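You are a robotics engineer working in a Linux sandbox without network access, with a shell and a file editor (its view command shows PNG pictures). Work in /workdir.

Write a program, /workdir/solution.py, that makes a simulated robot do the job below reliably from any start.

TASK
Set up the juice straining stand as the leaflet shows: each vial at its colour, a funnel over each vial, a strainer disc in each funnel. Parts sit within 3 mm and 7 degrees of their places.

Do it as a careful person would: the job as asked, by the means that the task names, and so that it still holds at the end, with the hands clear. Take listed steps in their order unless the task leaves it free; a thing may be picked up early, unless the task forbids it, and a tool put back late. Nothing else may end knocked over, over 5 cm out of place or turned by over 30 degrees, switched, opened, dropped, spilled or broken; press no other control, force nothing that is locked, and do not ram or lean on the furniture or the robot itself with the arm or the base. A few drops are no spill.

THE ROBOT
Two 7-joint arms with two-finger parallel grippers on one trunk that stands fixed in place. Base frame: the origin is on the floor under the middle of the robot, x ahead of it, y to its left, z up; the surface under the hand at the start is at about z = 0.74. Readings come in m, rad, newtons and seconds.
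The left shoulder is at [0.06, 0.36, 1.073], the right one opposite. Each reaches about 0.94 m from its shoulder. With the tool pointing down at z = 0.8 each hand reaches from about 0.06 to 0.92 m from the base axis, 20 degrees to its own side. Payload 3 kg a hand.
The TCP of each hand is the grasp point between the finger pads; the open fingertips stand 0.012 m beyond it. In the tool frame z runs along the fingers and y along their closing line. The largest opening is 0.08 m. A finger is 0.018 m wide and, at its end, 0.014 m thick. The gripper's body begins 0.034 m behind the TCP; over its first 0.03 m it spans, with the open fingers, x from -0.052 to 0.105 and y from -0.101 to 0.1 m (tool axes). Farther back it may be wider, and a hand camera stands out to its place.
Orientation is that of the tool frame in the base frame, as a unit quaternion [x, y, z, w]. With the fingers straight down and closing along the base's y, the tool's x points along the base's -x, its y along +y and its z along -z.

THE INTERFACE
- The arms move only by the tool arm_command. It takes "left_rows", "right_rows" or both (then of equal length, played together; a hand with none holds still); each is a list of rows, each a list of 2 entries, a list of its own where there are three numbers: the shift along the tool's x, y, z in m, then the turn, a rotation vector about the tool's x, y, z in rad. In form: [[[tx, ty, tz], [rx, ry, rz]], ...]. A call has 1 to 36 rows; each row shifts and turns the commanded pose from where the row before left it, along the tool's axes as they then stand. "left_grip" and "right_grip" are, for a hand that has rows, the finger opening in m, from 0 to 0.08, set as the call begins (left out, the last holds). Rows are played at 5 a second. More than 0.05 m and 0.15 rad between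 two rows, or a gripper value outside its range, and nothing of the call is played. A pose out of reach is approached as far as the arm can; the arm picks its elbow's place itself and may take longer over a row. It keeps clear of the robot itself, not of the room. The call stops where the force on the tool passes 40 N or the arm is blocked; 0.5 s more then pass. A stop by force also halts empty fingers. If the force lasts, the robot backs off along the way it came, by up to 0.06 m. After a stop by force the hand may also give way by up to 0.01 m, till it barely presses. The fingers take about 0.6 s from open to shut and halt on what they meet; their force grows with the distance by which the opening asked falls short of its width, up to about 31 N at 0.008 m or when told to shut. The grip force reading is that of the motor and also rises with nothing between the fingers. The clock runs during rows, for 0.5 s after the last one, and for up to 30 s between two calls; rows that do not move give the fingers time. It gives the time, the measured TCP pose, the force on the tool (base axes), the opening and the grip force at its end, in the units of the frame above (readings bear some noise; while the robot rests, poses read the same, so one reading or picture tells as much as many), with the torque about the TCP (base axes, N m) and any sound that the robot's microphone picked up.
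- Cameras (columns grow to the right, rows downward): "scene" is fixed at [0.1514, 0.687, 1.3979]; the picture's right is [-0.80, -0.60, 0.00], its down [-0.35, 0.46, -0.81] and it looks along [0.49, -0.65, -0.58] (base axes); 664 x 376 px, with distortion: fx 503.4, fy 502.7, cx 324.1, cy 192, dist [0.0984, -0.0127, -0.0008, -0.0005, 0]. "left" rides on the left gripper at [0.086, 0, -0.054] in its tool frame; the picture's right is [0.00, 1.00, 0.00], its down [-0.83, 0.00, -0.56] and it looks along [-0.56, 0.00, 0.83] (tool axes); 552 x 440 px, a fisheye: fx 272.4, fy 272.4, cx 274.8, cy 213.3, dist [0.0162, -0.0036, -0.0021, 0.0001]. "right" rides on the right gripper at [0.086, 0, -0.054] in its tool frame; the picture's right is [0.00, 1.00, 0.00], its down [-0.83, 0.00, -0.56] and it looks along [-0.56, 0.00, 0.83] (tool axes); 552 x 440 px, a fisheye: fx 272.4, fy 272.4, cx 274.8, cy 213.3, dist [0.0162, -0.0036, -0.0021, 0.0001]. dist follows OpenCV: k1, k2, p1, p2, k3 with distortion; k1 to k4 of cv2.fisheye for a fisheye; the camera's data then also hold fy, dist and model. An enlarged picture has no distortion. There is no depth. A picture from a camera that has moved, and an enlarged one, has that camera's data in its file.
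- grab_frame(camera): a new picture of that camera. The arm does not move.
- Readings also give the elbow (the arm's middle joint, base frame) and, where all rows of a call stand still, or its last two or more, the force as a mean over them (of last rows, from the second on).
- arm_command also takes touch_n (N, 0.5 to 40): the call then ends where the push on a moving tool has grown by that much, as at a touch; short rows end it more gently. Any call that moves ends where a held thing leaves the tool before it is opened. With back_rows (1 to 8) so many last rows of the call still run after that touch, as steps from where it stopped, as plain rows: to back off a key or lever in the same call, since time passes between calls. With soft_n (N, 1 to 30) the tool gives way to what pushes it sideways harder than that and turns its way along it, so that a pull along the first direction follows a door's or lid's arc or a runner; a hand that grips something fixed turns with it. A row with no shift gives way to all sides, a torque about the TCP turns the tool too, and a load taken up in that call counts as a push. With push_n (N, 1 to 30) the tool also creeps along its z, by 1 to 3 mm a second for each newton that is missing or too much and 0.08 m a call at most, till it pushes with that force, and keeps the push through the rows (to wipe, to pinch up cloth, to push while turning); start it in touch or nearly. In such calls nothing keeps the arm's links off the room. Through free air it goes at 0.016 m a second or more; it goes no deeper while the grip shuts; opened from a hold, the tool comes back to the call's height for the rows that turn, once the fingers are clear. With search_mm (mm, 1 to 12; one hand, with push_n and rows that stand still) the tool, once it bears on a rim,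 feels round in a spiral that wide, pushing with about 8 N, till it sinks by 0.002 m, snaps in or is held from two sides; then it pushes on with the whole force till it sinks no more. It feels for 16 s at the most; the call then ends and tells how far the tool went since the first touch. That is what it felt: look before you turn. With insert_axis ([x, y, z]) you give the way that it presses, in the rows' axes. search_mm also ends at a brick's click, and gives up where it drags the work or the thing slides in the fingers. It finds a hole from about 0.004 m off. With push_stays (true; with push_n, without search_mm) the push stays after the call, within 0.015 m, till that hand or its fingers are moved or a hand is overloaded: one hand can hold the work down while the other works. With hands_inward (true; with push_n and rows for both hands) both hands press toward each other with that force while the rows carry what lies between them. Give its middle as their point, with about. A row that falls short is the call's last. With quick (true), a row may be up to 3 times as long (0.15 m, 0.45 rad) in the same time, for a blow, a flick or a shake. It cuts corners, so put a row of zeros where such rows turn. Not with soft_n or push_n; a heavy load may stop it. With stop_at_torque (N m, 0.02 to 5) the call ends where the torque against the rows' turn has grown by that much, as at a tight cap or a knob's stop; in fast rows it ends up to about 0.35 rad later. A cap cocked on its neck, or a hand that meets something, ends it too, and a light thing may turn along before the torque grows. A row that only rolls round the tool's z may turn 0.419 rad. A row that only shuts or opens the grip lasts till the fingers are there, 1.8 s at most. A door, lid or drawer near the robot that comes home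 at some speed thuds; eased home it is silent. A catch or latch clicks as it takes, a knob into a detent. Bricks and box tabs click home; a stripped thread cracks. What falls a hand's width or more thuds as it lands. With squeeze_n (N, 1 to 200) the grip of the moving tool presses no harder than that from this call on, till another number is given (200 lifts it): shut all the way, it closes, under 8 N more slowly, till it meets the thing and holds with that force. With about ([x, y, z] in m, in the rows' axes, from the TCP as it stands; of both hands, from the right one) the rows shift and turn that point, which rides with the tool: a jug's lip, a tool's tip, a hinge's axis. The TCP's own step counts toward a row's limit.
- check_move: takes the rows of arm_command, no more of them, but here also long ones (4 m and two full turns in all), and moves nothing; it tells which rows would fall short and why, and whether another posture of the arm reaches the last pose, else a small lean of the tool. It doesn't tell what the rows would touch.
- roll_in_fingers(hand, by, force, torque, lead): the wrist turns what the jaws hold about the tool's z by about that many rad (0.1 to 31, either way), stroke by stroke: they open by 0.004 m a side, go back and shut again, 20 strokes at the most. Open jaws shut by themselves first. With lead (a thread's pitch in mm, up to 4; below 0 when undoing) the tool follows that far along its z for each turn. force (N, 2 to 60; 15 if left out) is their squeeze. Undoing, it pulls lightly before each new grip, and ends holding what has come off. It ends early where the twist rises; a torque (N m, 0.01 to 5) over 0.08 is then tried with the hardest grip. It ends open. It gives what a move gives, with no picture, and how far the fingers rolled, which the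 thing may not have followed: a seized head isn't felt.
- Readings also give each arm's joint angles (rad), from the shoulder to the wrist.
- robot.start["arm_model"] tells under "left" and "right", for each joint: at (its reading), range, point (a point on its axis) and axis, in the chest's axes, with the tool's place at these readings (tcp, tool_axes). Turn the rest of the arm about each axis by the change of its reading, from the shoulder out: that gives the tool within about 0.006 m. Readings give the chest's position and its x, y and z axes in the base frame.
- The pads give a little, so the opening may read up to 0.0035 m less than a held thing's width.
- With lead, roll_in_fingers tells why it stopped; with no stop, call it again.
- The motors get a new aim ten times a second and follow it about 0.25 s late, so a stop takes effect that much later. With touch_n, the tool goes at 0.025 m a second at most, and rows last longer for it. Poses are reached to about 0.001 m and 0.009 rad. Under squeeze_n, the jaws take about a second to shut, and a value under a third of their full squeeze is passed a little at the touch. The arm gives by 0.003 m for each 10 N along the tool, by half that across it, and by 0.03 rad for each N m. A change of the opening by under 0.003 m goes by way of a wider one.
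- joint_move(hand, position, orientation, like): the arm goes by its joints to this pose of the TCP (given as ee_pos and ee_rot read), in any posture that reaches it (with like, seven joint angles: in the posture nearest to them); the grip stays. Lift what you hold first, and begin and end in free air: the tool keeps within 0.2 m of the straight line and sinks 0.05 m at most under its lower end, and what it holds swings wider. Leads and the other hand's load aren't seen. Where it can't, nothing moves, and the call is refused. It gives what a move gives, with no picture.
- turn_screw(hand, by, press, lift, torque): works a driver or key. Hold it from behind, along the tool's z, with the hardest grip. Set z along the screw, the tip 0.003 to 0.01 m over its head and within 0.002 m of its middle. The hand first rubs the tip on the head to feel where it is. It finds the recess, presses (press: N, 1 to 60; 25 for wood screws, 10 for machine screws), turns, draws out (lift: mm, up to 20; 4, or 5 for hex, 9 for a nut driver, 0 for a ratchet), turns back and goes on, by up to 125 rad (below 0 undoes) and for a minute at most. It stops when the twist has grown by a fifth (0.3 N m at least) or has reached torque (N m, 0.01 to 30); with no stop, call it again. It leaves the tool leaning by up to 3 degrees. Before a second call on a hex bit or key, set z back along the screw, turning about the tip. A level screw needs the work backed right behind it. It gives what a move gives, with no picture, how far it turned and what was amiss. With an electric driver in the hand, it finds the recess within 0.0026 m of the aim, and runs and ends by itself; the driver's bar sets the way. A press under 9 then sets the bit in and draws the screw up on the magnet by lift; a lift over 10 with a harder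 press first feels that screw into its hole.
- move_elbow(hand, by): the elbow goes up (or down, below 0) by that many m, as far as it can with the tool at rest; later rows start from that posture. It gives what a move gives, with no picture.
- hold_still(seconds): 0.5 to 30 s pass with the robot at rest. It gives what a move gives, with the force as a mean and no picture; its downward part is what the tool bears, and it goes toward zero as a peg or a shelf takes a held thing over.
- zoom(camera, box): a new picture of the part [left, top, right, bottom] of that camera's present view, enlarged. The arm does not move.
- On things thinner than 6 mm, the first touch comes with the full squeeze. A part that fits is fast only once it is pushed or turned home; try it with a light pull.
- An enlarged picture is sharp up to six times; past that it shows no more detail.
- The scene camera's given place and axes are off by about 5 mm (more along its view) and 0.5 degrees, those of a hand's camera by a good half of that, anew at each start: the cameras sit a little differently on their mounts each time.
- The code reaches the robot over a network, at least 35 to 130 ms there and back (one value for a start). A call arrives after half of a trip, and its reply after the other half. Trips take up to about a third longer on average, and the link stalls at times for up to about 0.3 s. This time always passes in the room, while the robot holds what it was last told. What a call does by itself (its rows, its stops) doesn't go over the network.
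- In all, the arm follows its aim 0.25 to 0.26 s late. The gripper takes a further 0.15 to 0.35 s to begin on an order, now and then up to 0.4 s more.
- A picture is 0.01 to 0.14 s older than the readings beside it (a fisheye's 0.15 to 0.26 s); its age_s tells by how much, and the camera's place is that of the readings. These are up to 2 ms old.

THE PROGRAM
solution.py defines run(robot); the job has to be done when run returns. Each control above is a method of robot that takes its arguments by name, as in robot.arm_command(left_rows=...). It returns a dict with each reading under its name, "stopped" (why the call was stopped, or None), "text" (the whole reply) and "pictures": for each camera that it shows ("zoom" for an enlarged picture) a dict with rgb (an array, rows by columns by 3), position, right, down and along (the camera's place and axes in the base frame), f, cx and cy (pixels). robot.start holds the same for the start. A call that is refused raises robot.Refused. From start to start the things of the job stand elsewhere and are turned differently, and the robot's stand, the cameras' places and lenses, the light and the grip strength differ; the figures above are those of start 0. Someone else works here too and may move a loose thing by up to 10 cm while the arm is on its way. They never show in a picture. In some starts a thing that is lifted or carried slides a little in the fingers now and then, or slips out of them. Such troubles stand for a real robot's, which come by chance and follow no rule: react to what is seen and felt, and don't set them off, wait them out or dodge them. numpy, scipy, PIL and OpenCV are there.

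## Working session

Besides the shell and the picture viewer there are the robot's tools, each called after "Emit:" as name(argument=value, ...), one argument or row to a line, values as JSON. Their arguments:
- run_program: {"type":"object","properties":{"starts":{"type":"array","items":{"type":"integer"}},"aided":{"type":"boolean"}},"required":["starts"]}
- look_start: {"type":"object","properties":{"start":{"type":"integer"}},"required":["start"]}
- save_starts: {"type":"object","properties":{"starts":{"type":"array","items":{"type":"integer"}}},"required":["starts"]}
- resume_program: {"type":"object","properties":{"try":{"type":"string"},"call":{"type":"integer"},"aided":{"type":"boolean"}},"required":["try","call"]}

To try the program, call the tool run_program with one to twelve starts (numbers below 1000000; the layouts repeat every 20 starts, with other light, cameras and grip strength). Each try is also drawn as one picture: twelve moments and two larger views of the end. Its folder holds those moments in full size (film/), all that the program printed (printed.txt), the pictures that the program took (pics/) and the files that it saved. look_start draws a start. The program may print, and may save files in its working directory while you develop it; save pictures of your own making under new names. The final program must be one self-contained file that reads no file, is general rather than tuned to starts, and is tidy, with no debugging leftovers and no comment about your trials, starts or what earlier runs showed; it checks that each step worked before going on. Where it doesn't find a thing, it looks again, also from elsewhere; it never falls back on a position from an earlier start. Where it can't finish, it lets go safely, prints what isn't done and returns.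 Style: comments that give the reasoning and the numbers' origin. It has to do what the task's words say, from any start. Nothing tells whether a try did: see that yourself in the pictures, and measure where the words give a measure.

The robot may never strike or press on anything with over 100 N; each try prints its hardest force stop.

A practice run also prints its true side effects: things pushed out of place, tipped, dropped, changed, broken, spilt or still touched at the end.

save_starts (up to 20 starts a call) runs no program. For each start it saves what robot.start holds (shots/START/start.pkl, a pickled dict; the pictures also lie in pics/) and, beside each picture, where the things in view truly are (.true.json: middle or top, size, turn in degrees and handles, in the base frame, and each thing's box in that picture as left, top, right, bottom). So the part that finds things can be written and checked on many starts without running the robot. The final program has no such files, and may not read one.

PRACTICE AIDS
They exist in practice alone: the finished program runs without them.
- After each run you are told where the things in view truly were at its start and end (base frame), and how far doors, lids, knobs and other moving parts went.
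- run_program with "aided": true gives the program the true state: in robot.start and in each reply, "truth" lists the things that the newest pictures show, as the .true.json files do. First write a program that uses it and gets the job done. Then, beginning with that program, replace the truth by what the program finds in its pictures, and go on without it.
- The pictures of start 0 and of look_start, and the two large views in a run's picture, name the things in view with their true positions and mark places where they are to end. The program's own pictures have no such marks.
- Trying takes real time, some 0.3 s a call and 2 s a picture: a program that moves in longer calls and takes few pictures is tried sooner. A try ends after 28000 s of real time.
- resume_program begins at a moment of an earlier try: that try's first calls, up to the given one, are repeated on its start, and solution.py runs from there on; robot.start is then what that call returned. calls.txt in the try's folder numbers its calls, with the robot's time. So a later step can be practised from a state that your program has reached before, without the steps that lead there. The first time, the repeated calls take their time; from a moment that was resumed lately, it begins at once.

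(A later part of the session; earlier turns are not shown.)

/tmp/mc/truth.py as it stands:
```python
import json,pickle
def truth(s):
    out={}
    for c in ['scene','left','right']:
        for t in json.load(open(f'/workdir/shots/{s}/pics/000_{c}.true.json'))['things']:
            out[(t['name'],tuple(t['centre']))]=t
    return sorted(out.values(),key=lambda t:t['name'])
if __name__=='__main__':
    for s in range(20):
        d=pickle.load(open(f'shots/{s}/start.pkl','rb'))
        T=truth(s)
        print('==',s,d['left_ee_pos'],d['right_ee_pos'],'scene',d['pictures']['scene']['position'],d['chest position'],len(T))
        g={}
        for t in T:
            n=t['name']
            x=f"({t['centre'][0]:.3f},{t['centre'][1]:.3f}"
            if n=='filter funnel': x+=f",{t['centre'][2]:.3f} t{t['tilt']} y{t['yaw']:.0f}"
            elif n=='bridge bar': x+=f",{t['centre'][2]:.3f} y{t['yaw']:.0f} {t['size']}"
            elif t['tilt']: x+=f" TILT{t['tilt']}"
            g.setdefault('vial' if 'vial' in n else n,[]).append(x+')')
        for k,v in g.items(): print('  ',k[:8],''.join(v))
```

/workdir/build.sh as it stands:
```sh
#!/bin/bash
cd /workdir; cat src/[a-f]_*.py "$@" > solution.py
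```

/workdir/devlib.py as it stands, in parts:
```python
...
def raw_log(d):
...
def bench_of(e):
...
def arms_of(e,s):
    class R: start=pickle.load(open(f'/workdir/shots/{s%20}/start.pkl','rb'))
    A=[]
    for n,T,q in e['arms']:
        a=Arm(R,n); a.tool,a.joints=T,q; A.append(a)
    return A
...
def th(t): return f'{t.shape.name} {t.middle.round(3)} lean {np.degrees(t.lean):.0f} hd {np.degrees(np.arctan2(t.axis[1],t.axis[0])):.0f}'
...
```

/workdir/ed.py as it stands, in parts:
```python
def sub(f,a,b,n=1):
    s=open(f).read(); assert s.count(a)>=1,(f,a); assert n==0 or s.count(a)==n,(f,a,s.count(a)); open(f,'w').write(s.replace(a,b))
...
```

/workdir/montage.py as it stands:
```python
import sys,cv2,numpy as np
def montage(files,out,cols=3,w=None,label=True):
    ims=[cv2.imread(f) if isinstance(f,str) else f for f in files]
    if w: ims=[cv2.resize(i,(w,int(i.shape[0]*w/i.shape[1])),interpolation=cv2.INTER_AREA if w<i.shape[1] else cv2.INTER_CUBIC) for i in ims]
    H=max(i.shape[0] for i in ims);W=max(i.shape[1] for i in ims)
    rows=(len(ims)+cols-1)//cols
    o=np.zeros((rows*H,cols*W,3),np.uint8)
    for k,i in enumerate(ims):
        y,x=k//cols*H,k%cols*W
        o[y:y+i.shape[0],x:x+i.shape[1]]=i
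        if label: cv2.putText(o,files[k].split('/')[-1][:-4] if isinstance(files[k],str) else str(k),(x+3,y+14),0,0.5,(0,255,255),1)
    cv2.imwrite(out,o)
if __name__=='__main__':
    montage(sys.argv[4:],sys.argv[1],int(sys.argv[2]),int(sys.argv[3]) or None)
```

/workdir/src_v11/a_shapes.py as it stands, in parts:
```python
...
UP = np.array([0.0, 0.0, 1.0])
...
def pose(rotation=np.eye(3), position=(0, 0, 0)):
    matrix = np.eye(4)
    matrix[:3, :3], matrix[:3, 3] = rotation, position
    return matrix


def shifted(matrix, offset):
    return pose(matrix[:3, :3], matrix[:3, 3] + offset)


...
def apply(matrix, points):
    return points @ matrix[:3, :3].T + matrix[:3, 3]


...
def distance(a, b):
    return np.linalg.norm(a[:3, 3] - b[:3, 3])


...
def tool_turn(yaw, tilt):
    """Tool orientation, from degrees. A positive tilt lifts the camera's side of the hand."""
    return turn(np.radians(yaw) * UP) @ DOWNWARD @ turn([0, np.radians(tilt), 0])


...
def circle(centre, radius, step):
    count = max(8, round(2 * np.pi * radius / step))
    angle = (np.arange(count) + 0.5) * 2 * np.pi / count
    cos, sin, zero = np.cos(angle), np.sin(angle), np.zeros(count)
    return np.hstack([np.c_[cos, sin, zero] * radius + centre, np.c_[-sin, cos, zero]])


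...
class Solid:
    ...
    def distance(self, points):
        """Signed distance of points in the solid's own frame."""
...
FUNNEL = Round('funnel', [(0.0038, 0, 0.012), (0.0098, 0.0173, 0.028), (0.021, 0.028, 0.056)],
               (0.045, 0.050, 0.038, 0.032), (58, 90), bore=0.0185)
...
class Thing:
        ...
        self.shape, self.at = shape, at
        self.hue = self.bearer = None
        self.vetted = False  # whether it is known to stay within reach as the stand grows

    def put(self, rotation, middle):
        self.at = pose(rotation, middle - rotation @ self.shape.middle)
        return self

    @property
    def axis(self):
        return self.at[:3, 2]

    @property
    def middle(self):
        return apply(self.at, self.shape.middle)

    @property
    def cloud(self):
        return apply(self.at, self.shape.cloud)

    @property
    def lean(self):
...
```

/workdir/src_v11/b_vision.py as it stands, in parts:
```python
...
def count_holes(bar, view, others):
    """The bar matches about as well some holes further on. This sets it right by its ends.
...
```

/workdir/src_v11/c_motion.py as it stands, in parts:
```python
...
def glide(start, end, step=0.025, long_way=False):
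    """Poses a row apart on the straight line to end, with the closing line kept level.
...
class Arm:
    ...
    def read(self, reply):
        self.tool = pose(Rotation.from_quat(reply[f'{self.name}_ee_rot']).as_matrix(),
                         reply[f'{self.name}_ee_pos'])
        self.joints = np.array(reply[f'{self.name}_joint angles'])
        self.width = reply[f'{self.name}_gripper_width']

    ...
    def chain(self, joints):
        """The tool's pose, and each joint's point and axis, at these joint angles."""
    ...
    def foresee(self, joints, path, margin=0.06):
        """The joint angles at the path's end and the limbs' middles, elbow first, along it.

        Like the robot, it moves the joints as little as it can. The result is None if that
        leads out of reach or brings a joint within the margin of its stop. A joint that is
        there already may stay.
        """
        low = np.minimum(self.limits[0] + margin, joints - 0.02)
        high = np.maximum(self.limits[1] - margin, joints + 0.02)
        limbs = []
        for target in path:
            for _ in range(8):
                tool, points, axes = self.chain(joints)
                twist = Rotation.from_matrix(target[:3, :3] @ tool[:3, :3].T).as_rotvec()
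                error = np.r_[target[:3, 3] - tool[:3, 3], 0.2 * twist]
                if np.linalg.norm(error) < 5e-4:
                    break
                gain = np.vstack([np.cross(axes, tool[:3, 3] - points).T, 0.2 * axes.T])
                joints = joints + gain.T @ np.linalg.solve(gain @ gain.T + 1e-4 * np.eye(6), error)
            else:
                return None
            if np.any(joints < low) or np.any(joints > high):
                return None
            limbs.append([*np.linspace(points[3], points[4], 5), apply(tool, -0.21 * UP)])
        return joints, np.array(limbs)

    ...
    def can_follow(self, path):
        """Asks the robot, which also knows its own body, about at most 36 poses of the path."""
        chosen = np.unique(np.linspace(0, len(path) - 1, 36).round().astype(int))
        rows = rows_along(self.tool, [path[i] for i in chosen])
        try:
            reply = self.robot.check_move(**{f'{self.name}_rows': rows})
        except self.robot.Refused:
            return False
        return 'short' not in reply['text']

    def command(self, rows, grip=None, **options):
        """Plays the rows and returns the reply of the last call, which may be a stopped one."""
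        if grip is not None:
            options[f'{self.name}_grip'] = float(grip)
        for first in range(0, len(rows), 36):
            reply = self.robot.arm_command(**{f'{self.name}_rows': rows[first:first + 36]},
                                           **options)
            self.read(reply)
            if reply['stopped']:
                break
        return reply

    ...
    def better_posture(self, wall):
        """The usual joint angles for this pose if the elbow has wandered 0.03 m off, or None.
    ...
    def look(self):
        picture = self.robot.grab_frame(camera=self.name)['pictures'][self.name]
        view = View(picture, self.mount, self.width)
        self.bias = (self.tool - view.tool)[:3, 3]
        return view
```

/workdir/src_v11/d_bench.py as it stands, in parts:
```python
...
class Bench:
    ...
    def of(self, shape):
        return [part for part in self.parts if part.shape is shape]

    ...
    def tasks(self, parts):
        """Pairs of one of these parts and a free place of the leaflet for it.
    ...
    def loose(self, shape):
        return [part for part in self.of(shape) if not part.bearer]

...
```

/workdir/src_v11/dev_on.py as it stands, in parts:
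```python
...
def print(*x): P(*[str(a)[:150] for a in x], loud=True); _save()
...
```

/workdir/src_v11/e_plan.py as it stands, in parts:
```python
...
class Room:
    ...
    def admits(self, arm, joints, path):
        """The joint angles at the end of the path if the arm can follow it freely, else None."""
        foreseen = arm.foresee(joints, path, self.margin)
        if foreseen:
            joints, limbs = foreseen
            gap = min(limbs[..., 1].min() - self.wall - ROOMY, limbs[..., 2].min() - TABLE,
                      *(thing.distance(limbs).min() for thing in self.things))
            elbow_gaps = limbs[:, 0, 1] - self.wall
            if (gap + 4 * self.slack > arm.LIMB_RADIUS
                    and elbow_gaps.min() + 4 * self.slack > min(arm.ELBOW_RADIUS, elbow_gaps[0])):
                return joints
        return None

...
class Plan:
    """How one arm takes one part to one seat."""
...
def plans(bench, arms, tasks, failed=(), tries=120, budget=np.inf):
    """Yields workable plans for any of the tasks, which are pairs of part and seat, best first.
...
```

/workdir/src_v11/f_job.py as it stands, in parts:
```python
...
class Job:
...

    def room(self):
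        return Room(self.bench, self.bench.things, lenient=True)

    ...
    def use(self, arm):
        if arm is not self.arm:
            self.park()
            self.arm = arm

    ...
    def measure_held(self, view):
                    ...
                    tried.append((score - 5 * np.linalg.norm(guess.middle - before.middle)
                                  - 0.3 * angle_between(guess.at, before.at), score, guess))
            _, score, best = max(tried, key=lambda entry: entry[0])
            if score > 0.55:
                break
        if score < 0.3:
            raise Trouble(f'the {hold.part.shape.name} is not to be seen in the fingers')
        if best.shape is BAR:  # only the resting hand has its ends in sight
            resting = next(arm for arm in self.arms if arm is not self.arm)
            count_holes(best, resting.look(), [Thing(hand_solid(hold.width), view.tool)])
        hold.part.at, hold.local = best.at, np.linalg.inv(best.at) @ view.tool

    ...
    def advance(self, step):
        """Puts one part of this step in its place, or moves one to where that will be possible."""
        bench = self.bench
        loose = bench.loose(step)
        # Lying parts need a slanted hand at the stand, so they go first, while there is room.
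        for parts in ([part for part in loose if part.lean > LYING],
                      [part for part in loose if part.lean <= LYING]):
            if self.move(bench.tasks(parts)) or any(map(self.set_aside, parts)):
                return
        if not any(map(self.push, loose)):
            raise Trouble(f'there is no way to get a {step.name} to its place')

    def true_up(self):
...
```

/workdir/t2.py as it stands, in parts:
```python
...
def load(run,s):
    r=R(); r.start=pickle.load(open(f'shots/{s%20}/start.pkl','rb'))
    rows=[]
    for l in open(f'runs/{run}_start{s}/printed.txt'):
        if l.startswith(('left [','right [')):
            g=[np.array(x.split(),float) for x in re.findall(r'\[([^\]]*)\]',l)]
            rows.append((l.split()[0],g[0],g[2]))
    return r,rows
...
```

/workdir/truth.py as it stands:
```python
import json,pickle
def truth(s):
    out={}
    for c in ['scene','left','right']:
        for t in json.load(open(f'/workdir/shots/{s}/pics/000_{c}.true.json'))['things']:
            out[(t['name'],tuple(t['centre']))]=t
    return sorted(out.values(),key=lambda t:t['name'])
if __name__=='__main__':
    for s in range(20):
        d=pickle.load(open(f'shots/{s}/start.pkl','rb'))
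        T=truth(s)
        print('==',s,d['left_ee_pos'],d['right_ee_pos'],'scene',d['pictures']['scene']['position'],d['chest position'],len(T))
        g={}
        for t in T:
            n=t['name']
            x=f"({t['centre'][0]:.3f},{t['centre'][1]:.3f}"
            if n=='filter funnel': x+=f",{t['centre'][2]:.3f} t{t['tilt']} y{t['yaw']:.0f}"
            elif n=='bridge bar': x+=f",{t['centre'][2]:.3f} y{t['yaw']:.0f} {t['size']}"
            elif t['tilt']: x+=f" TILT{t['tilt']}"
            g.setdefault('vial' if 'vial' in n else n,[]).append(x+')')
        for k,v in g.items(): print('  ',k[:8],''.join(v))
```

```bash
cd /workdir; grep -n "plan funnel\|plan bar\|admit funnel\|refused" runs/031_start307/dbg.txt; cat > solution.py <<'E'
import pickle
def run(robot):
    s = robot.start
    for k in s:
        if k not in ('pictures', 'text', 'arm_model'): print(k, s[k])
    pickle.dump({k: v for k, v in s.items() if k != 'pictures'}, open('state.pkl', 'wb'))
E
```

```text
12:  39.2 admit funnel [ 0.611 -0.276  0.778] lean 0 hd -38 True  
13:  39.2 admit funnel [ 0.611 -0.22   0.778] lean 0 hd -37 True  
14:  39.2 admit funnel [ 0.611 -0.164  0.778] lean 0 hd -36 True  
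15:  39.2 admit funnel [ 0.671 -0.192  0.778] lean 0 hd -37 True  
16:  39.2 admit funnel [ 0.866 -0.23   0.768] lean 0 hd -53 True  
21:  39.2 plan bar [0.502 0.108 0.752] lean 0 hd -87 right gap 11 92/-0>90/-0 to [ 0.75  -0.1    0.752] draw (0.0 0.0 0.0) 13s
93: 393.5 plan bar [ 0.747 -0.098  0.752] lean 0 hd -74 right gap 12 90/-0>90/-0 to [0.609 0.101 0.836] draw (0.0 0.0 0.0) 3s
101: 445.4 plan funnel [ 0.612 -0.166  0.778] lean 0 hd -37 left gap 12 120/10>120/10 to [0.61  0.212 0.808] draw (0.0 0.0 0.0) 7s
111: 500.6 plan funnel [ 0.61  -0.276  0.778] lean 0 hd -25 right gap 12 60/-10>60/-10 to [0.61  0.155 0.808] draw (0.0 0.0 0.0) 6s
120: 540.6 plan funnel [ 0.672 -0.193  0.778] lean 0 hd -37 right gap 12 60/-0>59/-0 to [0.61  0.099 0.808] draw (0.0 0.0 0.0) 4s
129: 575.8 plan funnel [ 0.611 -0.219  0.778] lean 0 hd -49 right gap 12 60/-0>60/-0 to [0.609 0.043 0.808] draw (0.0 0.0 0.0) 1s
137: 610.5 plan funnel [ 0.868 -0.228  0.768] lean 0 hd -62 right gap 12 15/-20>59/-20 to [ 0.609 -0.013  0.808] draw (0.0 0.0 0.0) 1s
```

Emit:
resume_program(
  try="030_start307",
  call=330,
)

```text
start 307: the program ran to its end; ended at 654 s after 0 calls; force stops 0; side effects: none; picture: runs/032_start307/film.png
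truly, at the start (base frame, m): pillar middle [0.537, 0.396, 0.786], turned -110.0 degrees; pillar middle [0.47, 0.351, 0.786], turned -70.0 degrees; bridge bar middle [0.501, 0.107, 0.746], turned -88.0 degrees; red vial middle [0.721, 0.506, 0.771], turned 168.0 degrees; filter funnel middle [0.61, -0.164, 0.778], turned -90.0 degrees; strainer disc middle [0.521, -0.142, 0.762], turned -93.0 degrees; yellow vial middle [0.672, 0.328, 0.771], turned -82.0 degrees; filter funnel middle [0.61, -0.22, 0.778], turned -90.0 degrees; strainer disc middle [0.537, -0.252, 0.762], turned -109.0 degrees; green vial middle [0.505, 0.447, 0.771], turned 81.0 degrees; filter funnel middle [0.61, -0.276, 0.778], turned -90.0 degrees; strainer disc middle [0.498, -0.393, 0.762], turned -144.0 degrees; blue vial middle [0.586, 0.372, 0.771], turned 128.0 degrees; filter funnel middle [0.67, -0.192, 0.778], turned -90.0 degrees; strainer disc middle [0.451, -0.226, 0.762], turned 125.0 degrees; purple vial middle [0.668, 0.468, 0.771], turned -46.0 degrees
truly, at the end (base frame, m): pillar middle [0.609, 0.258, 0.794], turned -111.0 degrees; pillar middle [0.609, -0.058, 0.794], turned -70.0 degrees; bridge bar middle [0.609, 0.099, 0.83], turned -90.0 degrees; red vial middle [0.61, 0.211, 0.779], turned 138.0 degrees; filter funnel middle [0.609, 0.211, 0.836], turned -91.0 degrees; strainer disc middle [0.521, -0.142, 0.762], turned -93.0 degrees; yellow vial middle [0.609, 0.155, 0.779], turned -83.0 degrees; filter funnel middle [0.61, 0.155, 0.836], turned -61.0 degrees; strainer disc middle [0.537, -0.252, 0.762], turned -109.0 degrees; green vial middle [0.609, 0.099, 0.779], turned 81.0 degrees; filter funnel middle [0.61, -0.276, 0.778], turned -90.0 degrees; strainer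 disc middle [0.498, -0.393, 0.762], turned -144.0 degrees; blue vial middle [0.609, 0.043, 0.779], turned 129.0 degrees; filter funnel middle [0.67, -0.192, 0.778], turned -90.0 degrees; strainer disc middle [0.451, -0.226, 0.762], turned 125.0 degrees; purple vial middle [0.608, -0.011, 0.779], turned -1.0 degrees
stopped None
time_s 654.2
left_ee_pos [0.6101, 0.1558, 0.96]
left_ee_rot [0.788, -0.608, 0.075, 0.06]
left_wrist_force [0.2, 0.5, -0.2]
left_mean force [0.38, -0.1, 0.03]
left_ft_torque [0.01, 0.04, -0.02]
left_gripper_width 0.0542
left_finger_force 0.1
left_joint angles [0.777, 0.234, -0.461, 2.124, 0.4, 0.742, 1.871]
left_elbow [0.1912, 0.2827, 1.3631]
right_ee_pos [0.498, -0.3699, 1.2017]
right_ee_rot [0.0, 1.0, -0.002, 0.002]
right_wrist_force [0.1, -0.5, -0.4]
right_mean force [0.0, 0.02, -0.29]
right_ft_torque [-0.01, -0.01, -0.01]
right_gripper_width 0.056
right_finger_force 0.0
right_joint angles [0.304, -0.405, -0.269, 2.14, -0.11, 1.393, 0.075]
right_elbow [0.019, -0.3978, 1.3954]
left joints allow a turn about the tool's z of [5.585, -0.175]
chest position [0.0, 0.0001, 1.073]
chest axes [[1.0, 0.0, 0.0], [0.0, 1.0, 0.0], [0.0, 0.0, 1.0]]
```

```bash
cd /workdir; ./build.sh; export OMP_NUM_THREADS=1 OPENBLAS_NUM_THREADS=1; cat > t90.py <<'E'
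from devlib import *
import solution
L=raw_log('031_start307')
e=[x for x in L if x['t']<=540.7][-1]
B=bench_of(e); A=arms_of(e,307)
print([th(p) for p in B.of(FUNNEL)], B.wall)
print([ (round(x['t']),x['arms'][1][1][:3,3],x['arms'][1][2]) for x in L if 440<x['t']<500][:1])
pickle.dump(({k:v for k,v in e.items() if k!='pic'}),open('e307.pkl','wb'))
s=pickle.load(open('runs/032_start307/state.pkl','rb'))
for a in A: a.read(s)
r=A[1]; print('elbow',r.chain(r.joints)[1][3], 'better', r.better_posture(B.wall))
f=r.foresee(r.home, glide(r.home_tool, r.tool, .05)); print('usual',f[0],r.chain(f[0])[1][3], r.home, r.home_tool[:3,3])
from collections import Counter
C=Counter(); old=Plan.works
def w(self,room):
    x=old(self,room); C[self.arm.name,x]+=1; return x
Plan.works=w
for arms in (A,A[1:]):
    t=time.time(); p=next(plans(B,arms,B.tasks(B.loose(FUNNEL))),None); print(p,C,time.time()-t); C.clear()
T=pose(tool_turn(60,0),(0.61,-0.276,0.85))
f=r.foresee(r.joints,glide(r.tool,T)); print(f[1][:,0,1]-B.wall)
E
python t90.py
```

```text
['funnel [ 0.611 -0.219  0.778] lean 0 hd -40', 'funnel [ 0.672 -0.193  0.778] lean 0 hd -37', 'funnel [ 0.866 -0.23   0.768] lean 0 hd -53', 'funnel [0.611 0.211 0.836] lean 0 hd -65', 'funnel [0.61  0.155 0.836] lean 0 hd -63'] -0.5355865032874807
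[(455, array([ 0.499, -0.372,  1.199]), array([ 0.29 , -0.396, -0.265,  2.138, -0.098,  1.389,  0.061]))]
elbow [ 0.017 -0.396  1.395] better [-0.002 -0.389 -0.015  2.141 -0.01   1.385 -0.015]
usual [-0.002 -0.389 -0.015  2.141 -0.01   1.385 -0.015] [ 0.017 -0.361  1.397] [ 0.088  0.157  0.087  2.045 -0.017  0.94   0.185] [ 0.629 -0.261  1.005]
<solution.Plan object at 0x7f149765fe30> Counter({('right', True): 1}) 0.6878037452697754
<solution.Plan object at 0x7f149e736e90> Counter({('right', True): 1}) 0.6451377868652344
[0.14  0.142 0.144 0.147 0.151 0.156 0.161 0.168 0.176 0.184 0.193 0.202 0.211 0.219 0.226 0.232]
```

```bash
cd /workdir; export OMP_NUM_THREADS=1 OPENBLAS_NUM_THREADS=1; sed -i 's/^B=bench_of(e); A=arms_of(e,307)/B=bench_of(e); A=arms_of(e,307); B.origin=B.origin+[0,-0.3699-0.16-B.wall,0]/' t90.py; python t90.py
```

```text
['funnel [ 0.611 -0.219  0.778] lean 0 hd -40', 'funnel [ 0.672 -0.193  0.778] lean 0 hd -37', 'funnel [ 0.866 -0.23   0.768] lean 0 hd -53', 'funnel [0.611 0.211 0.836] lean 0 hd -65', 'funnel [0.61  0.155 0.836] lean 0 hd -63'] -0.5299
[(455, array([ 0.499, -0.372,  1.199]), array([ 0.29 , -0.396, -0.265,  2.138, -0.098,  1.389,  0.061]))]
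elbow [ 0.017 -0.396  1.395] better [-0.002 -0.389 -0.015  2.141 -0.01   1.385 -0.015]
usual [-0.002 -0.389 -0.015  2.141 -0.01   1.385 -0.015] [ 0.017 -0.361  1.397] [ 0.088  0.157  0.087  2.045 -0.017  0.94   0.185] [ 0.629 -0.261  1.005]
None Counter({('right', False): 120}) 3.955242872238159
None Counter({('right', False): 120}) 4.0431036949157715
[0.134 0.136 0.138 0.141 0.145 0.15  0.156 0.162 0.17  0.178 0.187 0.196 0.205 0.213 0.22  0.227]
```

```bash
cd /workdir; python - <<'E'
import json,glob,numpy as np
for f in sorted(glob.glob('runs/030_start300/pics/*.json')):
    d=json.load(open(f)); n=int(f.split('/')[-1][:3])
    if 330<n<520: print(f.split('/')[-1], np.round(d['position'],3), np.round(d['along'],2))
E
ls runs/030_start300/film
```

```text
331_left.json [0.658 0.029 0.811] [ 0.44 -0.79 -0.44]
337_left.json [0.656 0.031 0.856] [ 0.44 -0.79 -0.44]
340_left.json [ 0.568 -0.041  1.041] [ 0.5  -0.   -0.86]
343_left.json [0.568 0.142 1.04 ] [ 0.5  -0.   -0.86]
346_left.json [0.553 0.311 0.915] [ 0.29 -0.49 -0.83]
352_left.json [0.665 0.284 0.903] [ 0.28 -0.49 -0.83]
358_left.json [0.666 0.283 0.87 ] [ 0.28 -0.49 -0.83]
364_left.json [0.665 0.285 0.915] [ 0.27 -0.49 -0.83]
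367_left.json [0.602 0.475 0.88 ] [ 0.4  -0.7  -0.59]
373_left.json [ 0.638 -0.039  0.871] [ 0.57 -0.58 -0.59]
380_left.json [ 0.638 -0.037  0.835] [ 0.57 -0.58 -0.58]
386_left.json [ 0.638 -0.037  0.877] [ 0.57 -0.59 -0.57]
389_left.json [ 0.569 -0.04   1.042] [ 0.51 -0.   -0.86]
392_left.json [0.567 0.138 1.041] [ 0.51  0.   -0.86]
395_left.json [0.839 0.288 0.842] [ 0.01 -0.7  -0.71]
401_left.json [0.7   0.195 1.   ] [ 0.51 -0.   -0.86]
404_left.json [0.842 0.054 1.   ] [-0.25  0.21 -0.94]
407_left.json [0.841 0.334 1.   ] [ 0.   -0.51 -0.86]
411_left.json [0.96  0.233 0.9  ] [ 0.01  0.   -1.  ]
419_left.json [0.748 0.219 0.999] [ 0.5  -0.   -0.87]
423_left.json [0.888 0.082 1.   ] [-0.25  0.22 -0.94]
426_left.json [0.892 0.361 1.   ] [-0.26 -0.21 -0.94]
430_left.json [0.957 0.258 0.902] [ 0.02 -0.   -1.  ]
438_left.json [0.748 0.221 1.001] [ 0.5  -0.   -0.87]
442_left.json [0.89  0.081 0.999] [-0.25  0.21 -0.94]
445_left.json [0.887 0.361 0.999] [-0.25 -0.21 -0.95]
452_left.json [0.961 0.224 0.903] [ 0.02 -0.   -1.  ]
460_left.json [0.747 0.22  1.   ] [ 0.5  -0.   -0.86]
464_left.json [0.888 0.081 1.   ] [-0.25  0.22 -0.94]
467_left.json [0.891 0.361 1.   ] [-0.26 -0.22 -0.94]
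471_left.json [0.958 0.235 0.902] [ 0.02 -0.   -1.  ]
479_left.json [0.749 0.22  1.001] [ 0.5  -0.01 -0.87]
483_left.json [0.89  0.08  0.999] [-0.25  0.22 -0.94]
486_left.json [0.887 0.361 1.   ] [-0.25 -0.22 -0.94]
493_left.json [0.958 0.284 0.902] [ 0.01 -0.01 -1.  ]
502_left.json [0.74  0.203 0.999] [ 0.5  -0.   -0.86]
505_left.json [0.88  0.066 1.   ] [-0.25  0.22 -0.94]
508_left.json [0.879 0.344 1.001] [-0.25 -0.21 -0.94]
512_left.json [0.814 0.323 0.822] [ 0.81 -0.18 -0.56]
00_0s.png
01_36s.png
02_99s.png
03_145s.png
04_216s.png
05_316s.png
06_497s.png
07_689s.png
08_917s.png
09_1081s.png
10_1267s.png
11_1486s.png
```

View /workdir/runs/030_start300/film.png

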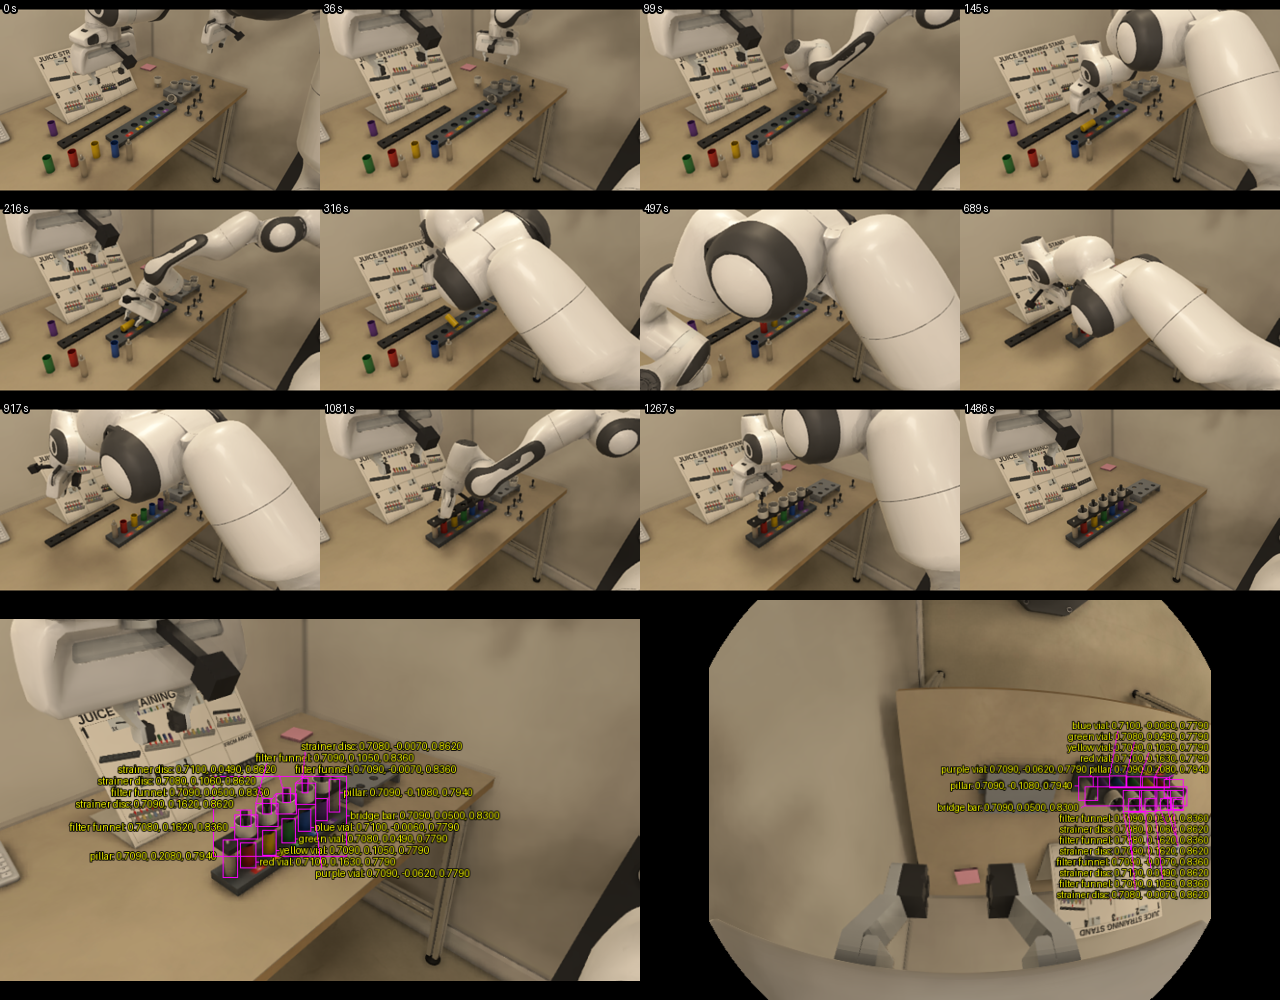

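```bash
cd /workdir; awk '$2>640 && $2<960' runs/030_start300/calls.txt | paste -sd' ' | sed 's/ s / /g; s/arm_command/A/g; s/check_move/c/g; s/grab_frame/G/g'; python - <<'E'
import cv2,numpy as np
d='runs/030_start300/pics/'
ims=[cv2.imread(d+f'{n}_left.png') for n in (411,430,493,419)]
cv2.imwrite('m.png',np.vstack([np.hstack(ims[:2]),np.hstack(ims[2:])]))
E
```

```text
324 642.1 A 325 642.2 G 326 643.4 A 327 645.8 A 328 647.0 A 329 653.6 A 330 653.6 G 331 655.6 A 332 656.8 A 333 657.9 A 334 659.1 A 335 661.9 A 336 663.8 A 337 663.9 G 338 665.1 A 339 666.3 A 340 667.4 A 341 669.5 A 342 671.3 A 343 671.4 G 344 671.5 c 345 675.7 A 346 675.7 G 347 675.8 c 348 679.2 A 349 679.2 G 350 679.9 c 351 685.6 A 352 685.7 G 353 687.4 hold_still 354 689.1 A 355 689.2 c 356 694.2 A 357 694.2 G 358 694.4 c 359 701.9 A 360 702.0 G 361 702.1 c 362 707.5 A 363 707.5 G 364 720.0 c 365 726.5 A 366 726.6 G 367 727.8 A 368 729.3 A 369 730.9 hold_still 370 732.6 A 371 732.8 c 372 740.5 A 373 742.7 A 374 742.8 G 375 742.9 c 376 750.7 A 377 752.7 A 378 752.7 G 379 752.9 c 380 756.6 A 381 756.7 G 382 769.1 c 383 773.3 A 384 773.5 G 385 774.7 A 386 776.2 A 387 777.8 hold_still 388 779.6 A 389 779.7 c 390 787.6 A 391 790.0 A 392 790.0 G 393 790.2 c 394 798.0 A 395 800.0 A 396 800.0 G 397 800.1 c 398 804.1 A 399 804.2 G 400 805.9 c 401 808.1 A 402 809.5 joint_move 403 820.7 c 404 825.1 A 405 825.1 G 406 826.4 A 407 827.9 A 408 829.4 hold_still 409 831.2 A 410 831.3 c 411 839.1 A 412 841.5 A 413 841.5 G 414 841.7 c 415 849.5 A 416 851.5 A 417 851.5 G 418 851.7 c 419 855.4 A 420 855.5 G 421 868.1 c 422 872.3 A 423 872.3 G 424 873.6 A 425 875.1 A 426 876.7 hold_still 427 878.5 A 428 878.6 c 429 886.3 A 430 888.7 A 431 888.8 G 432 888.9 c 433 896.8 A 434 898.8 A 435 898.8 G 436 898.9 c 437 902.9 A 438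 903.0 G 439 904.9 c 440 907.0 A 441 908.3 joint_move 442 916.8 c 443 921.6 A 444 921.7 G 445 922.9 A 446 925.0 A 447 927.0 A 448 928.1 A 449 929.9 A 450 930.0 c 451 937.8 A 452 940.6 A 453 940.6 G 454 940.8 c 455 948.3 A 456 948.4 G 457 948.5 c 458 952.3 A 459 952.3 G
```

View /workdir/m.png

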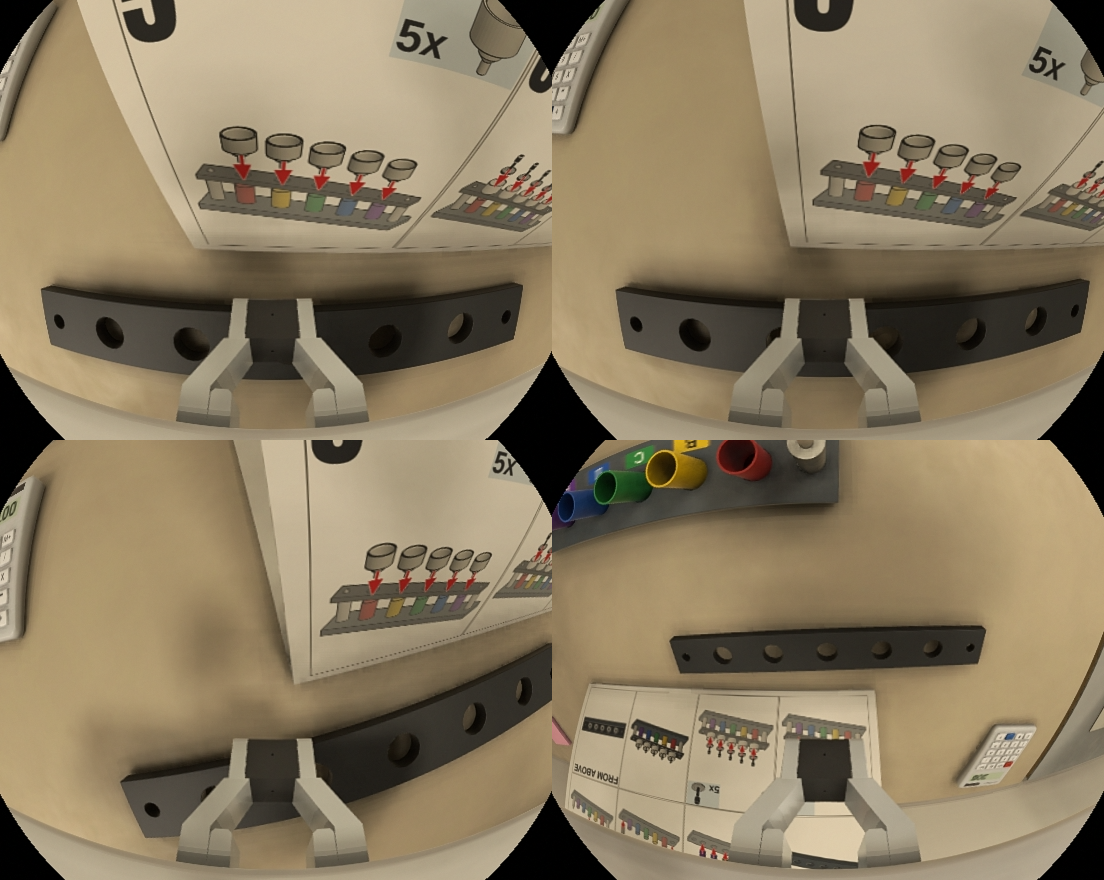

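```bash
cd /workdir; grep -n "def hand_solid" -B22 -A32 src/a_shapes.py; cat > solution.py <<'E'
import pickle
def run(robot):
    s = robot.start
    for k in s:
        if k not in ('pictures', 'text', 'arm_model') and 'right' not in k: print(k, s[k])
    pickle.dump({k: v for k, v in s.items() if k != 'pictures'}, open('state.pkl', 'wb'))
    robot.grab_frame(camera='left'); robot.grab_frame(camera='scene'); robot.grab_frame(camera='right')
E
```

```text
251-                 for y in VIAL_HOLES])
252-BAR = Plate('bar', (-0.022, -0.174), (0.022, 0.174), 0.012,
253-            [circle((0, y, 0), 0.0107, 0.003) for y in VIAL_HOLES]
254-            + [circle((0, y, 0), 0.0048, 0.003) for y in PILLAR_HOLES])
255-RACK_HOLES = [(0, -0.056, 0), (0, 0, 0), (0, 0.056, 0), (0.06, -0.028, 0), (0.06, 0.028, 0)]
256-RACK_TOP = 0.038
257-RACK = Plate('rack', (-0.029, -0.086), (0.089, 0.086), 0.008,
258-             [circle(hole, 0.0115, 0.005) for hole in RACK_HOLES], depth=RACK_TOP)
259-# The leaflet is an A3 board with a printed grid. Its x runs up the board from the lower edge.
260-LEAFLET = Plate('leaflet', (0, -0.213), (0.305, 0.213), 0.004,
261-                [line((0.01, y, 0), (0.276, y, 0), 0.016) for y in (-0.102, 0, 0.102)]
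262-                + [line((0.143, -0.2, 0), (0.143, 0.2, 0), 0.016)])
263-LEAFLET_LEAN = turn([0, -np.radians(60), 0])
264-
265-
266-def spins(shape, at):
267-    """The poses in which the shape looks the same as at this one."""
268-    step = 15 if isinstance(shape, Round) else 180
269-    return [at @ pose(turn(angle * UP)) for angle in np.radians(np.arange(0, 360, step))]
270-
271-
272-@lru_cache(maxsize=64)
273:def hand_solid(opening, whole=True):
274-    """The gripper in the tool frame: the data sheet's extents, filled in from side views.
275-
276-    If not whole, it is only what the hand's own camera can have in its picture.
277-    """
278-    boxes = [((-0.025, -0.102, -0.100), (0.025, 0.102, -0.034))]  # body
279-    if whole:
280-        boxes += [((-0.054, -0.018, -0.080), (-0.025, 0.018, -0.038)),  # box on the body
281-                  ((0.070, -0.020, -0.083), (0.108, 0.020, -0.038)),  # camera
282-                  ((0.025, -0.009, -0.098), (0.075, 0.009, -0.060)),  # camera stalk
283-                  ((-0.060, -0.110, -0.160), (0.060, 0.110, -0.100))]  # flange, handle and cable
284-    for inner, outer, top, tip, half in ((0, 0.0145, -0.0065, 0.012, 0.009),  # pad
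285-                                         (0.009, 0.021, -0.015, -0.0065, 0.010),
286-                                         (0.012, 0.027, -0.034, -0.015, 0.0105)):
287-        near, far = opening / 2 + inner, opening / 2 + outer
288-        boxes += [((-half, near, top), (half, far, tip)), ((-half, -far, top), (half, -near, tip))]
289-    return Solid(boxes)
290-
291-
292-PAD_MIDDLE = 0.003  # beyond the TCP
293-
294-
295-class Thing:
296-    """A shape at a pose. A vial also has a hue, and a part in its place a thing that bears it."""
297-
298-    def __init__(self, shape, at=None):
299-        self.shape, self.at = shape, at
300-        self.hue = self.bearer = None
301-        self.vetted = False  # whether it is known to stay within reach as the stand grows
302-
303-    def put(self, rotation, middle):
304-        self.at = pose(rotation, middle - rotation @ self.shape.middle)
305-        return self
```

Emit:
resume_program(
  try="030_start300",
  call=368,
)

```text
start 300: the program ran to its end; ended at 730 s after 3 calls; force stops 0; side effects: strain pillar a is still touched; picture: runs/033_start300/film.png
truly, at the start (base frame, m): pillar middle [0.596, 0.239, 0.786], turned -103.0 degrees; pillar middle [0.653, 0.388, 0.786], turned -118.0 degrees; bridge bar middle [0.842, 0.195, 0.746], turned -89.0 degrees; red vial middle [0.72, 0.383, 0.771], turned -176.0 degrees; filter funnel middle [0.713, -0.162, 0.761], turned 13.0 degrees; strainer disc middle [0.603, -0.134, 0.762], turned -91.0 degrees; yellow vial middle [0.696, 0.309, 0.771], turned -106.0 degrees; filter funnel middle [0.71, -0.27, 0.778], turned -90.0 degrees; strainer disc middle [0.539, -0.138, 0.762], turned -89.0 degrees; green vial middle [0.757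, 0.45, 0.771], turned -66.0 degrees; filter funnel middle [0.74, -0.38, 0.768], turned 29.0 degrees; strainer disc middle [0.657, -0.44, 0.762], turned -2.0 degrees; blue vial middle [0.647, 0.261, 0.771], turned -93.0 degrees; filter funnel middle [0.77, -0.242, 0.778], turned -90.0 degrees; strainer disc middle [0.618, -0.205, 0.762], turned -41.0 degrees; purple vial middle [0.925, 0.346, 0.771], turned 89.0 degrees
truly, at the end (base frame, m): pillar middle [0.712, 0.207, 0.795], turned -102.0 degrees; pillar middle [0.709, -0.108, 0.794], turned -103.0 degrees; bridge bar middle [0.889, 0.221, 0.746], turned -88.0 degrees; red vial middle [0.71, 0.163, 0.779], turned -177.0 degrees; filter funnel middle [0.709, -0.326, 0.778], turned 17.0 degrees; strainer disc middle [0.603, -0.134, 0.762], turned -91.0 degrees; yellow vial middle [0.709, 0.105, 0.779], turned -89.0 degrees; filter funnel middle [0.71, -0.27, 0.778], turned -90.0 degrees; strainer disc middle [0.539, -0.138, 0.762], turned -89.0 degrees; green vial middle [0.708, 0.049, 0.779], turned 29.0 degrees; filter funnel middle [0.74, -0.38, 0.768], turned 29.0 degrees; strainer disc middle [0.657, -0.44, 0.762], turned -2.0 degrees; blue vial middle [0.71, -0.006, 0.779], turned -93.0 degrees; filter funnel middle [0.77, -0.242, 0.778], turned -90.0 degrees; strainer disc middle [0.618, -0.205, 0.762], turned -41.0 degrees; purple vial middle [0.709, -0.062, 0.779], turned 28.0 degrees
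stopped stopped in row 5 (left hand): the arm was blocked (forearm on something outside); the commanded pose is now the measured one
time_s 729.3
left_ee_pos [0.9283, 0.2306, 0.7977]
left_ee_rot [0.949, 0.019, 0.313, 0.002]
left_wrist_force [0.3, -0.3, 0.0]
left_ft_torque [-0.01, 0.0, 0.0]
left_gripper_width 0.0003
left_finger_force 22.7
left_joint angles [0.037, 1.335, 0.197, 0.848, -0.611, 0.375, -2.576]
left_elbow [0.3822, 0.3306, 1.0682]
left joints allow a turn about the tool's z of [1.047, -5.236]
the left forearm leant on something, up to 46 N 
chest position [-0.0002, -0.0001, 1.0731]
chest axes [[1.0, 0.0, 0.0003], [0.0, 1.0, 0.0001], [-0.0003, -0.0001, 1.0]]
hardest press of base, trunk or arm so far 45 N
stops so far 1
stopped in row 5 (left hand) the arm was blocked (forearm on something outside); the commanded pose is now the measured one
```

```bash
cd /workdir; ./build.sh; export OMP_NUM_THREADS=1 OPENBLAS_NUM_THREADS=1; grep -l "" runs/02[0-9]_*/dbg.txt runs/03*/dbg.txt | wc -l; grep -i "blocked\|leant" runs/0*/dbg.txt | cut -c1-220 | tail -30; grep -c "met something" runs/02[0-9]*/printed.txt runs/03*/printed.txt | grep -v ":0"; cat > t91.py <<'E'
from devlib import *
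L=raw_log('031_start300')
e=[x for x in L if sum(p for n,_,_,p in x['things'] if n=='pillar')==2][2]
pickle.dump(({k:v for k,v in e.items() if k!='pic'}),open('e300.pkl','wb'))
B=bench_of(e); A=arms_of(e,300)
s=pickle.load(open('runs/033_start300/state.pkl','rb'))
for a in A: a.read(s)
l=A[0]; T,pts,ax=l.chain(l.joints); print(T[:3,3]); print(pts); print(ax)
f=l.foresee(l.joints,glide(l.tool,shifted(l.tool,-.04*UP),.01)); print(f[1][0],f[1][-1])
for t in B.things: print(t.shape.name,t.middle,t.distance(f[1][0]).min().round(3),t.distance(f[1]).min().round(3))
E
python t91.py; grep -n "def distance" -A12 src/a_shapes.py; ls runs/033_start300/pics
```

```text
75
runs/012_start34/dbg.txt: 468.3   STOP right [ 0.423 -0.371  0.958] stopped in row 24 (right hand): the arm was blocked; the commanded pose is now the measured one
runs/012_start34/dbg.txt: 468.3 Taking stock: the right hand did not arrive: stopped in row 24 (right hand): the arm was blocked; the commanded pose is now the measured one.
runs/021_start158/dbg.txt: 948.8   STOP right [ 0.468 -0.07   0.918] stopped in row 5 (right hand): the arm was blocked (forearm on something outside); the commanded pose is now the measured one [-0.995  0.717  1.375  2.
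runs/021_start158/dbg.txt: 948.8 Taking stock: the right hand did not arrive: stopped in row 5 (right hand): the arm was blocked (forearm on something outside); the commanded pose is 
runs/021_start158/dbg.txt: 952.1   STOP right [ 0.466 -0.067  0.921] stopped in row 2 (right hand): the arm was blocked (forearm on something outside); the commanded pose is now the measured one [-0.99   0.672  1.393  2.
runs/021_start158/dbg.txt: 952.1 Taking stock: the right hand did not arrive: stopped in row 2 (right hand): the arm was blocked (forearm on something outside); the commanded pose is 
runs/021_start158/dbg.txt: 955.1   STOP right [ 0.466 -0.066  0.956] stopped in row 5 (right hand): the arm was blocked; the commanded pose is now the measured one [-1.103  0.675  1.541  2.557 -0.421  0.361 -0.846] [0.22
runs/021_start158/dbg.txt: 955.1 Taking stock: the right hand did not arrive: stopped in row 5 (right hand): the arm was blocked; the commanded pose is now the measured one.
runs/030_start300/printed.txt:4
[0.929 0.23  0.798]
[[0.06  0.36  1.073]
 [0.06  0.36  1.073]
 [0.367 0.349 1.147]
 [0.386 0.332 1.068]
 [0.744 0.273 0.919]
 [0.744 0.273 0.919]
 [0.869 0.229 0.878]]
[[ 0.     0.    -1.   ]
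 [ 0.037  0.999 -0.   ]
 [-0.972  0.036 -0.234]
 [ 0.082  0.978 -0.19 ]
 [-0.809  0.177  0.561]
 [ 0.401  0.863  0.307]
 [-0.595 -0.009  0.803]]
[[0.385 0.331 1.061]
 [0.475 0.317 1.024]
 [0.564 0.302 0.986]
 [0.654 0.288 0.949]
 [0.744 0.273 0.911]
 [0.803 0.229 0.959]] [[0.381 0.326 1.022]
 [0.471 0.312 0.986]
 [0.562 0.298 0.95 ]
 [0.652 0.285 0.914]
 [0.742 0.271 0.878]
 [0.803 0.229 0.927]]
base [0.709 0.05  0.761] 0.156 0.124
rack [ 0.71  -0.269  0.778] 0.45 0.438
leaflet [0.948 0.062 0.743] 0.231 0.215
bar [0.841 0.194 0.752] 0.176 0.147
disc [ 0.618 -0.205  0.763] 0.497 0.487
disc [ 0.625 -0.267  0.763] 0.549 0.54
disc [ 0.657 -0.44   0.762] 0.7 0.692
disc [ 0.602 -0.135  0.763] 0.444 0.433
disc [ 0.538 -0.138  0.763] 0.465 0.451
funnel [ 0.71  -0.272  0.778] 0.512 0.503
funnel [ 0.771 -0.244  0.778] 0.478 0.469
funnel [ 0.74  -0.38   0.768] 0.613 0.606
funnel [ 0.886 -0.243  0.768] 0.486 0.476
funnel [ 0.711 -0.327  0.778] 0.563 0.556
vial [0.708 0.107 0.779] 0.186 0.168
vial [ 0.709 -0.006  0.779] 0.282 0.266
vial [0.708 0.163 0.779] 0.143 0.12
vial [0.708 0.051 0.779] 0.234 0.22
vial [ 0.709 -0.061  0.779] 0.327 0.314
pillar [0.709 0.208 0.794] 0.099 0.077
pillar [ 0.709 -0.108  0.794] 0.365 0.354
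61:def distance(a, b):
62-    return np.linalg.norm(a[:3, 3] - b[:3, 3])
63-
64-
65-def angle_between(a, b):
66-    return np.arccos(np.clip((np.sum(a[:3, :3] * b[:3, :3]) - 1) / 2, -1, 1))
67-
68-
69-def tool_turn(yaw, tilt):
70-    """Tool orientation, from degrees. A positive tilt lifts the camera's side of the hand."""
71-    return turn(np.radians(yaw) * UP) @ DOWNWARD @ turn([0, np.radians(tilt), 0])
72-
73-
--
111:    def distance(self, points):
112-        """Signed distance of points in the solid's own frame."""
113-        flat = points.reshape(-1, 3).T
114-        x, y, z = (np.abs(flat[i] - self.centres[i]) - self.halves[i] for i in range(3))
115-        if self.cylinders:
116-            first = len(self.boxes)
117-            x[first:], y[first:] = np.hypot(flat[0], flat[1]) - self.halves[0, first:], -np.inf
118-        outside = np.sqrt(np.maximum(x, 0) ** 2 + np.maximum(y, 0) ** 2 + np.maximum(z, 0) ** 2)
119-        inside = np.minimum(np.maximum(np.maximum(x, y), z), 0)
120-        return (outside + inside).min(0).reshape(points.shape[:-1])
121-
122-    def hides(self, points, eye, grow):
123-        """Which points the solid, grown by so much, hides from the eye (all in its own frame)."""
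--
323:    def distance(self, points):
324-        return self.shape.distance(into(self.at, points))
325-
326-    def can_rest(self, others, slack):
327-        """Whether it touches the table or one of the others, and is mostly outside them."""
328-        cloud = self.cloud
329-        height = cloud[:, 2].min() - TABLE
330-        gaps = np.min([np.ones(len(cloud))] + [other.distance(cloud) for other in others], 0)
331-        return height > -slack and min(height, gaps.min()) < slack and np.mean(gaps < -slack) < 0.25
332-
333-    def settle(self):
334-        """A part found within 4 mm of the table rests on it; if nearly upright, then upright."""
335-        if self.cloud[:, 2].min() < TABLE + 0.004:
415_left.json
415_left.png
416_scene.json
416_scene.png
417_right.json
417_right.png
```

```bash
cd /workdir; export OMP_NUM_THREADS=1 OPENBLAS_NUM_THREADS=1; cat ed.py; python - <<'E'
from ed import *
sub(C,"""            limbs.append([*np.linspace(points[3], points[4], 5), apply(tool, -0.21 * UP)])
""","""            housing = points[5] - 0.07 * axes[5]  # at the wrist it stands out 0.13 m to one side
            forearm = np.linspace(points[3], [points[5], housing], 5).reshape(-1, 3)
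            limbs.append([*forearm, apply(tool, -0.21 * UP)])
""")
sub(E,"""        if foreseen:
            joints, limbs = foreseen
""","""        if foreseen:
            # An elbow that is too near the wall already may stay there.
            least = min(arm.ELBOW_RADIUS, arm.chain(joints)[1][3, 1] - self.wall - 0.002)
            joints, limbs = foreseen
""")
sub(E,"""            elbow_gaps = limbs[:, 0, 1] - self.wall
            if (gap + 4 * self.slack > arm.LIMB_RADIUS
                    and elbow_gaps.min() + 4 * self.slack > min(arm.ELBOW_RADIUS, elbow_gaps[0])):
""","""            elbow_gap = limbs[:, 0, 1].min() - self.wall
            if min(gap - arm.LIMB_RADIUS, elbow_gap - least) + 4 * self.slack > 0:
""")
sub(F,"""    def room(self):
""","""    @property
    def resting(self):
        return next(arm for arm in self.arms if arm is not self.arm)

    def room(self):
""")
sub(F,"""            resting = next(arm for arm in self.arms if arm is not self.arm)
            count_holes(best, resting.look(),""","""            count_holes(best, self.resting.look(),""")
sub(F,"""        if not any(map(self.push, loose)):
""","""        if not any(map(self.push, loose)):
            self.use(self.resting)  # so the next try has other views and postures to start from
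""")
E
./build.sh; python t90.py | tail -3; cat > t92.py <<'E'
from devlib import *
import json
e=pickle.load(open('e300.pkl','rb')); A=arms_of(e,300); ims=[]
s=pickle.load(open('runs/033_start300/state.pkl','rb'))
st=pickle.load(open('shots/7/start.pkl','rb')); p=st['pictures']['scene']
for s,im,c in ((s,cv2.imread('runs/033_start300/pics/416_scene.png'),json.load(open('runs/033_start300/pics/416_scene.json'))),(st,p['rgb'][...,::-1].copy(),p)):
    im=cv2.resize(im,None,fx=1.5,fy=1.5)
    for a in A:
        a.read(s); print(a.name,a.axes[5])
        for i,P in enumerate(a.foresee(a.joints,[a.tool])[1][0]):
            if i<8: continue
            d=P-c['position']; z=d@c['along']; u=(c['cx']+c['f']*(d@c['right'])/z)*1.5; v=(c['cy']+c['f']*(d@c['down'])/z)*1.5
            cv2.circle(im,(int(u),int(v)),int(1.5*c['f']*.075/z),(0,0,255) if i==9 else (0,200,0),1)
    ims.append(im)
cv2.imwrite('m.png',np.vstack(ims))
E
python t92.py
```

```text
def sub(f,a,b,n=1):
    s=open(f).read(); assert s.count(a)>=1,(f,a); assert n==0 or s.count(a)==n,(f,a,s.count(a)); open(f,'w').write(s.replace(a,b))
def span(f,a,b,new):
    s=open(f).read(); i=s.index(a); j=s.index(b,i) if b else len(s); open(f,'w').write(s[:i]+new+s[j:])
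A,B,C,D,E,F=[f'/workdir/src/{x}.py' for x in 'a_shapes b_vision c_motion d_bench e_plan f_job'.split()]
None Counter({('right', False): 120}) 4.883217096328735
None Counter({('right', False): 120}) 4.941319227218628
[0.134 0.136 0.138 0.141 0.145 0.15  0.156 0.162 0.17  0.178 0.187 0.196 0.205 0.213 0.22  0.227]
left [ 0.28  0.96 -0.  ]
right [-0.356  0.934  0.   ]
left [ 0.28  0.96 -0.  ]
right [-0.356  0.934  0.   ]
```

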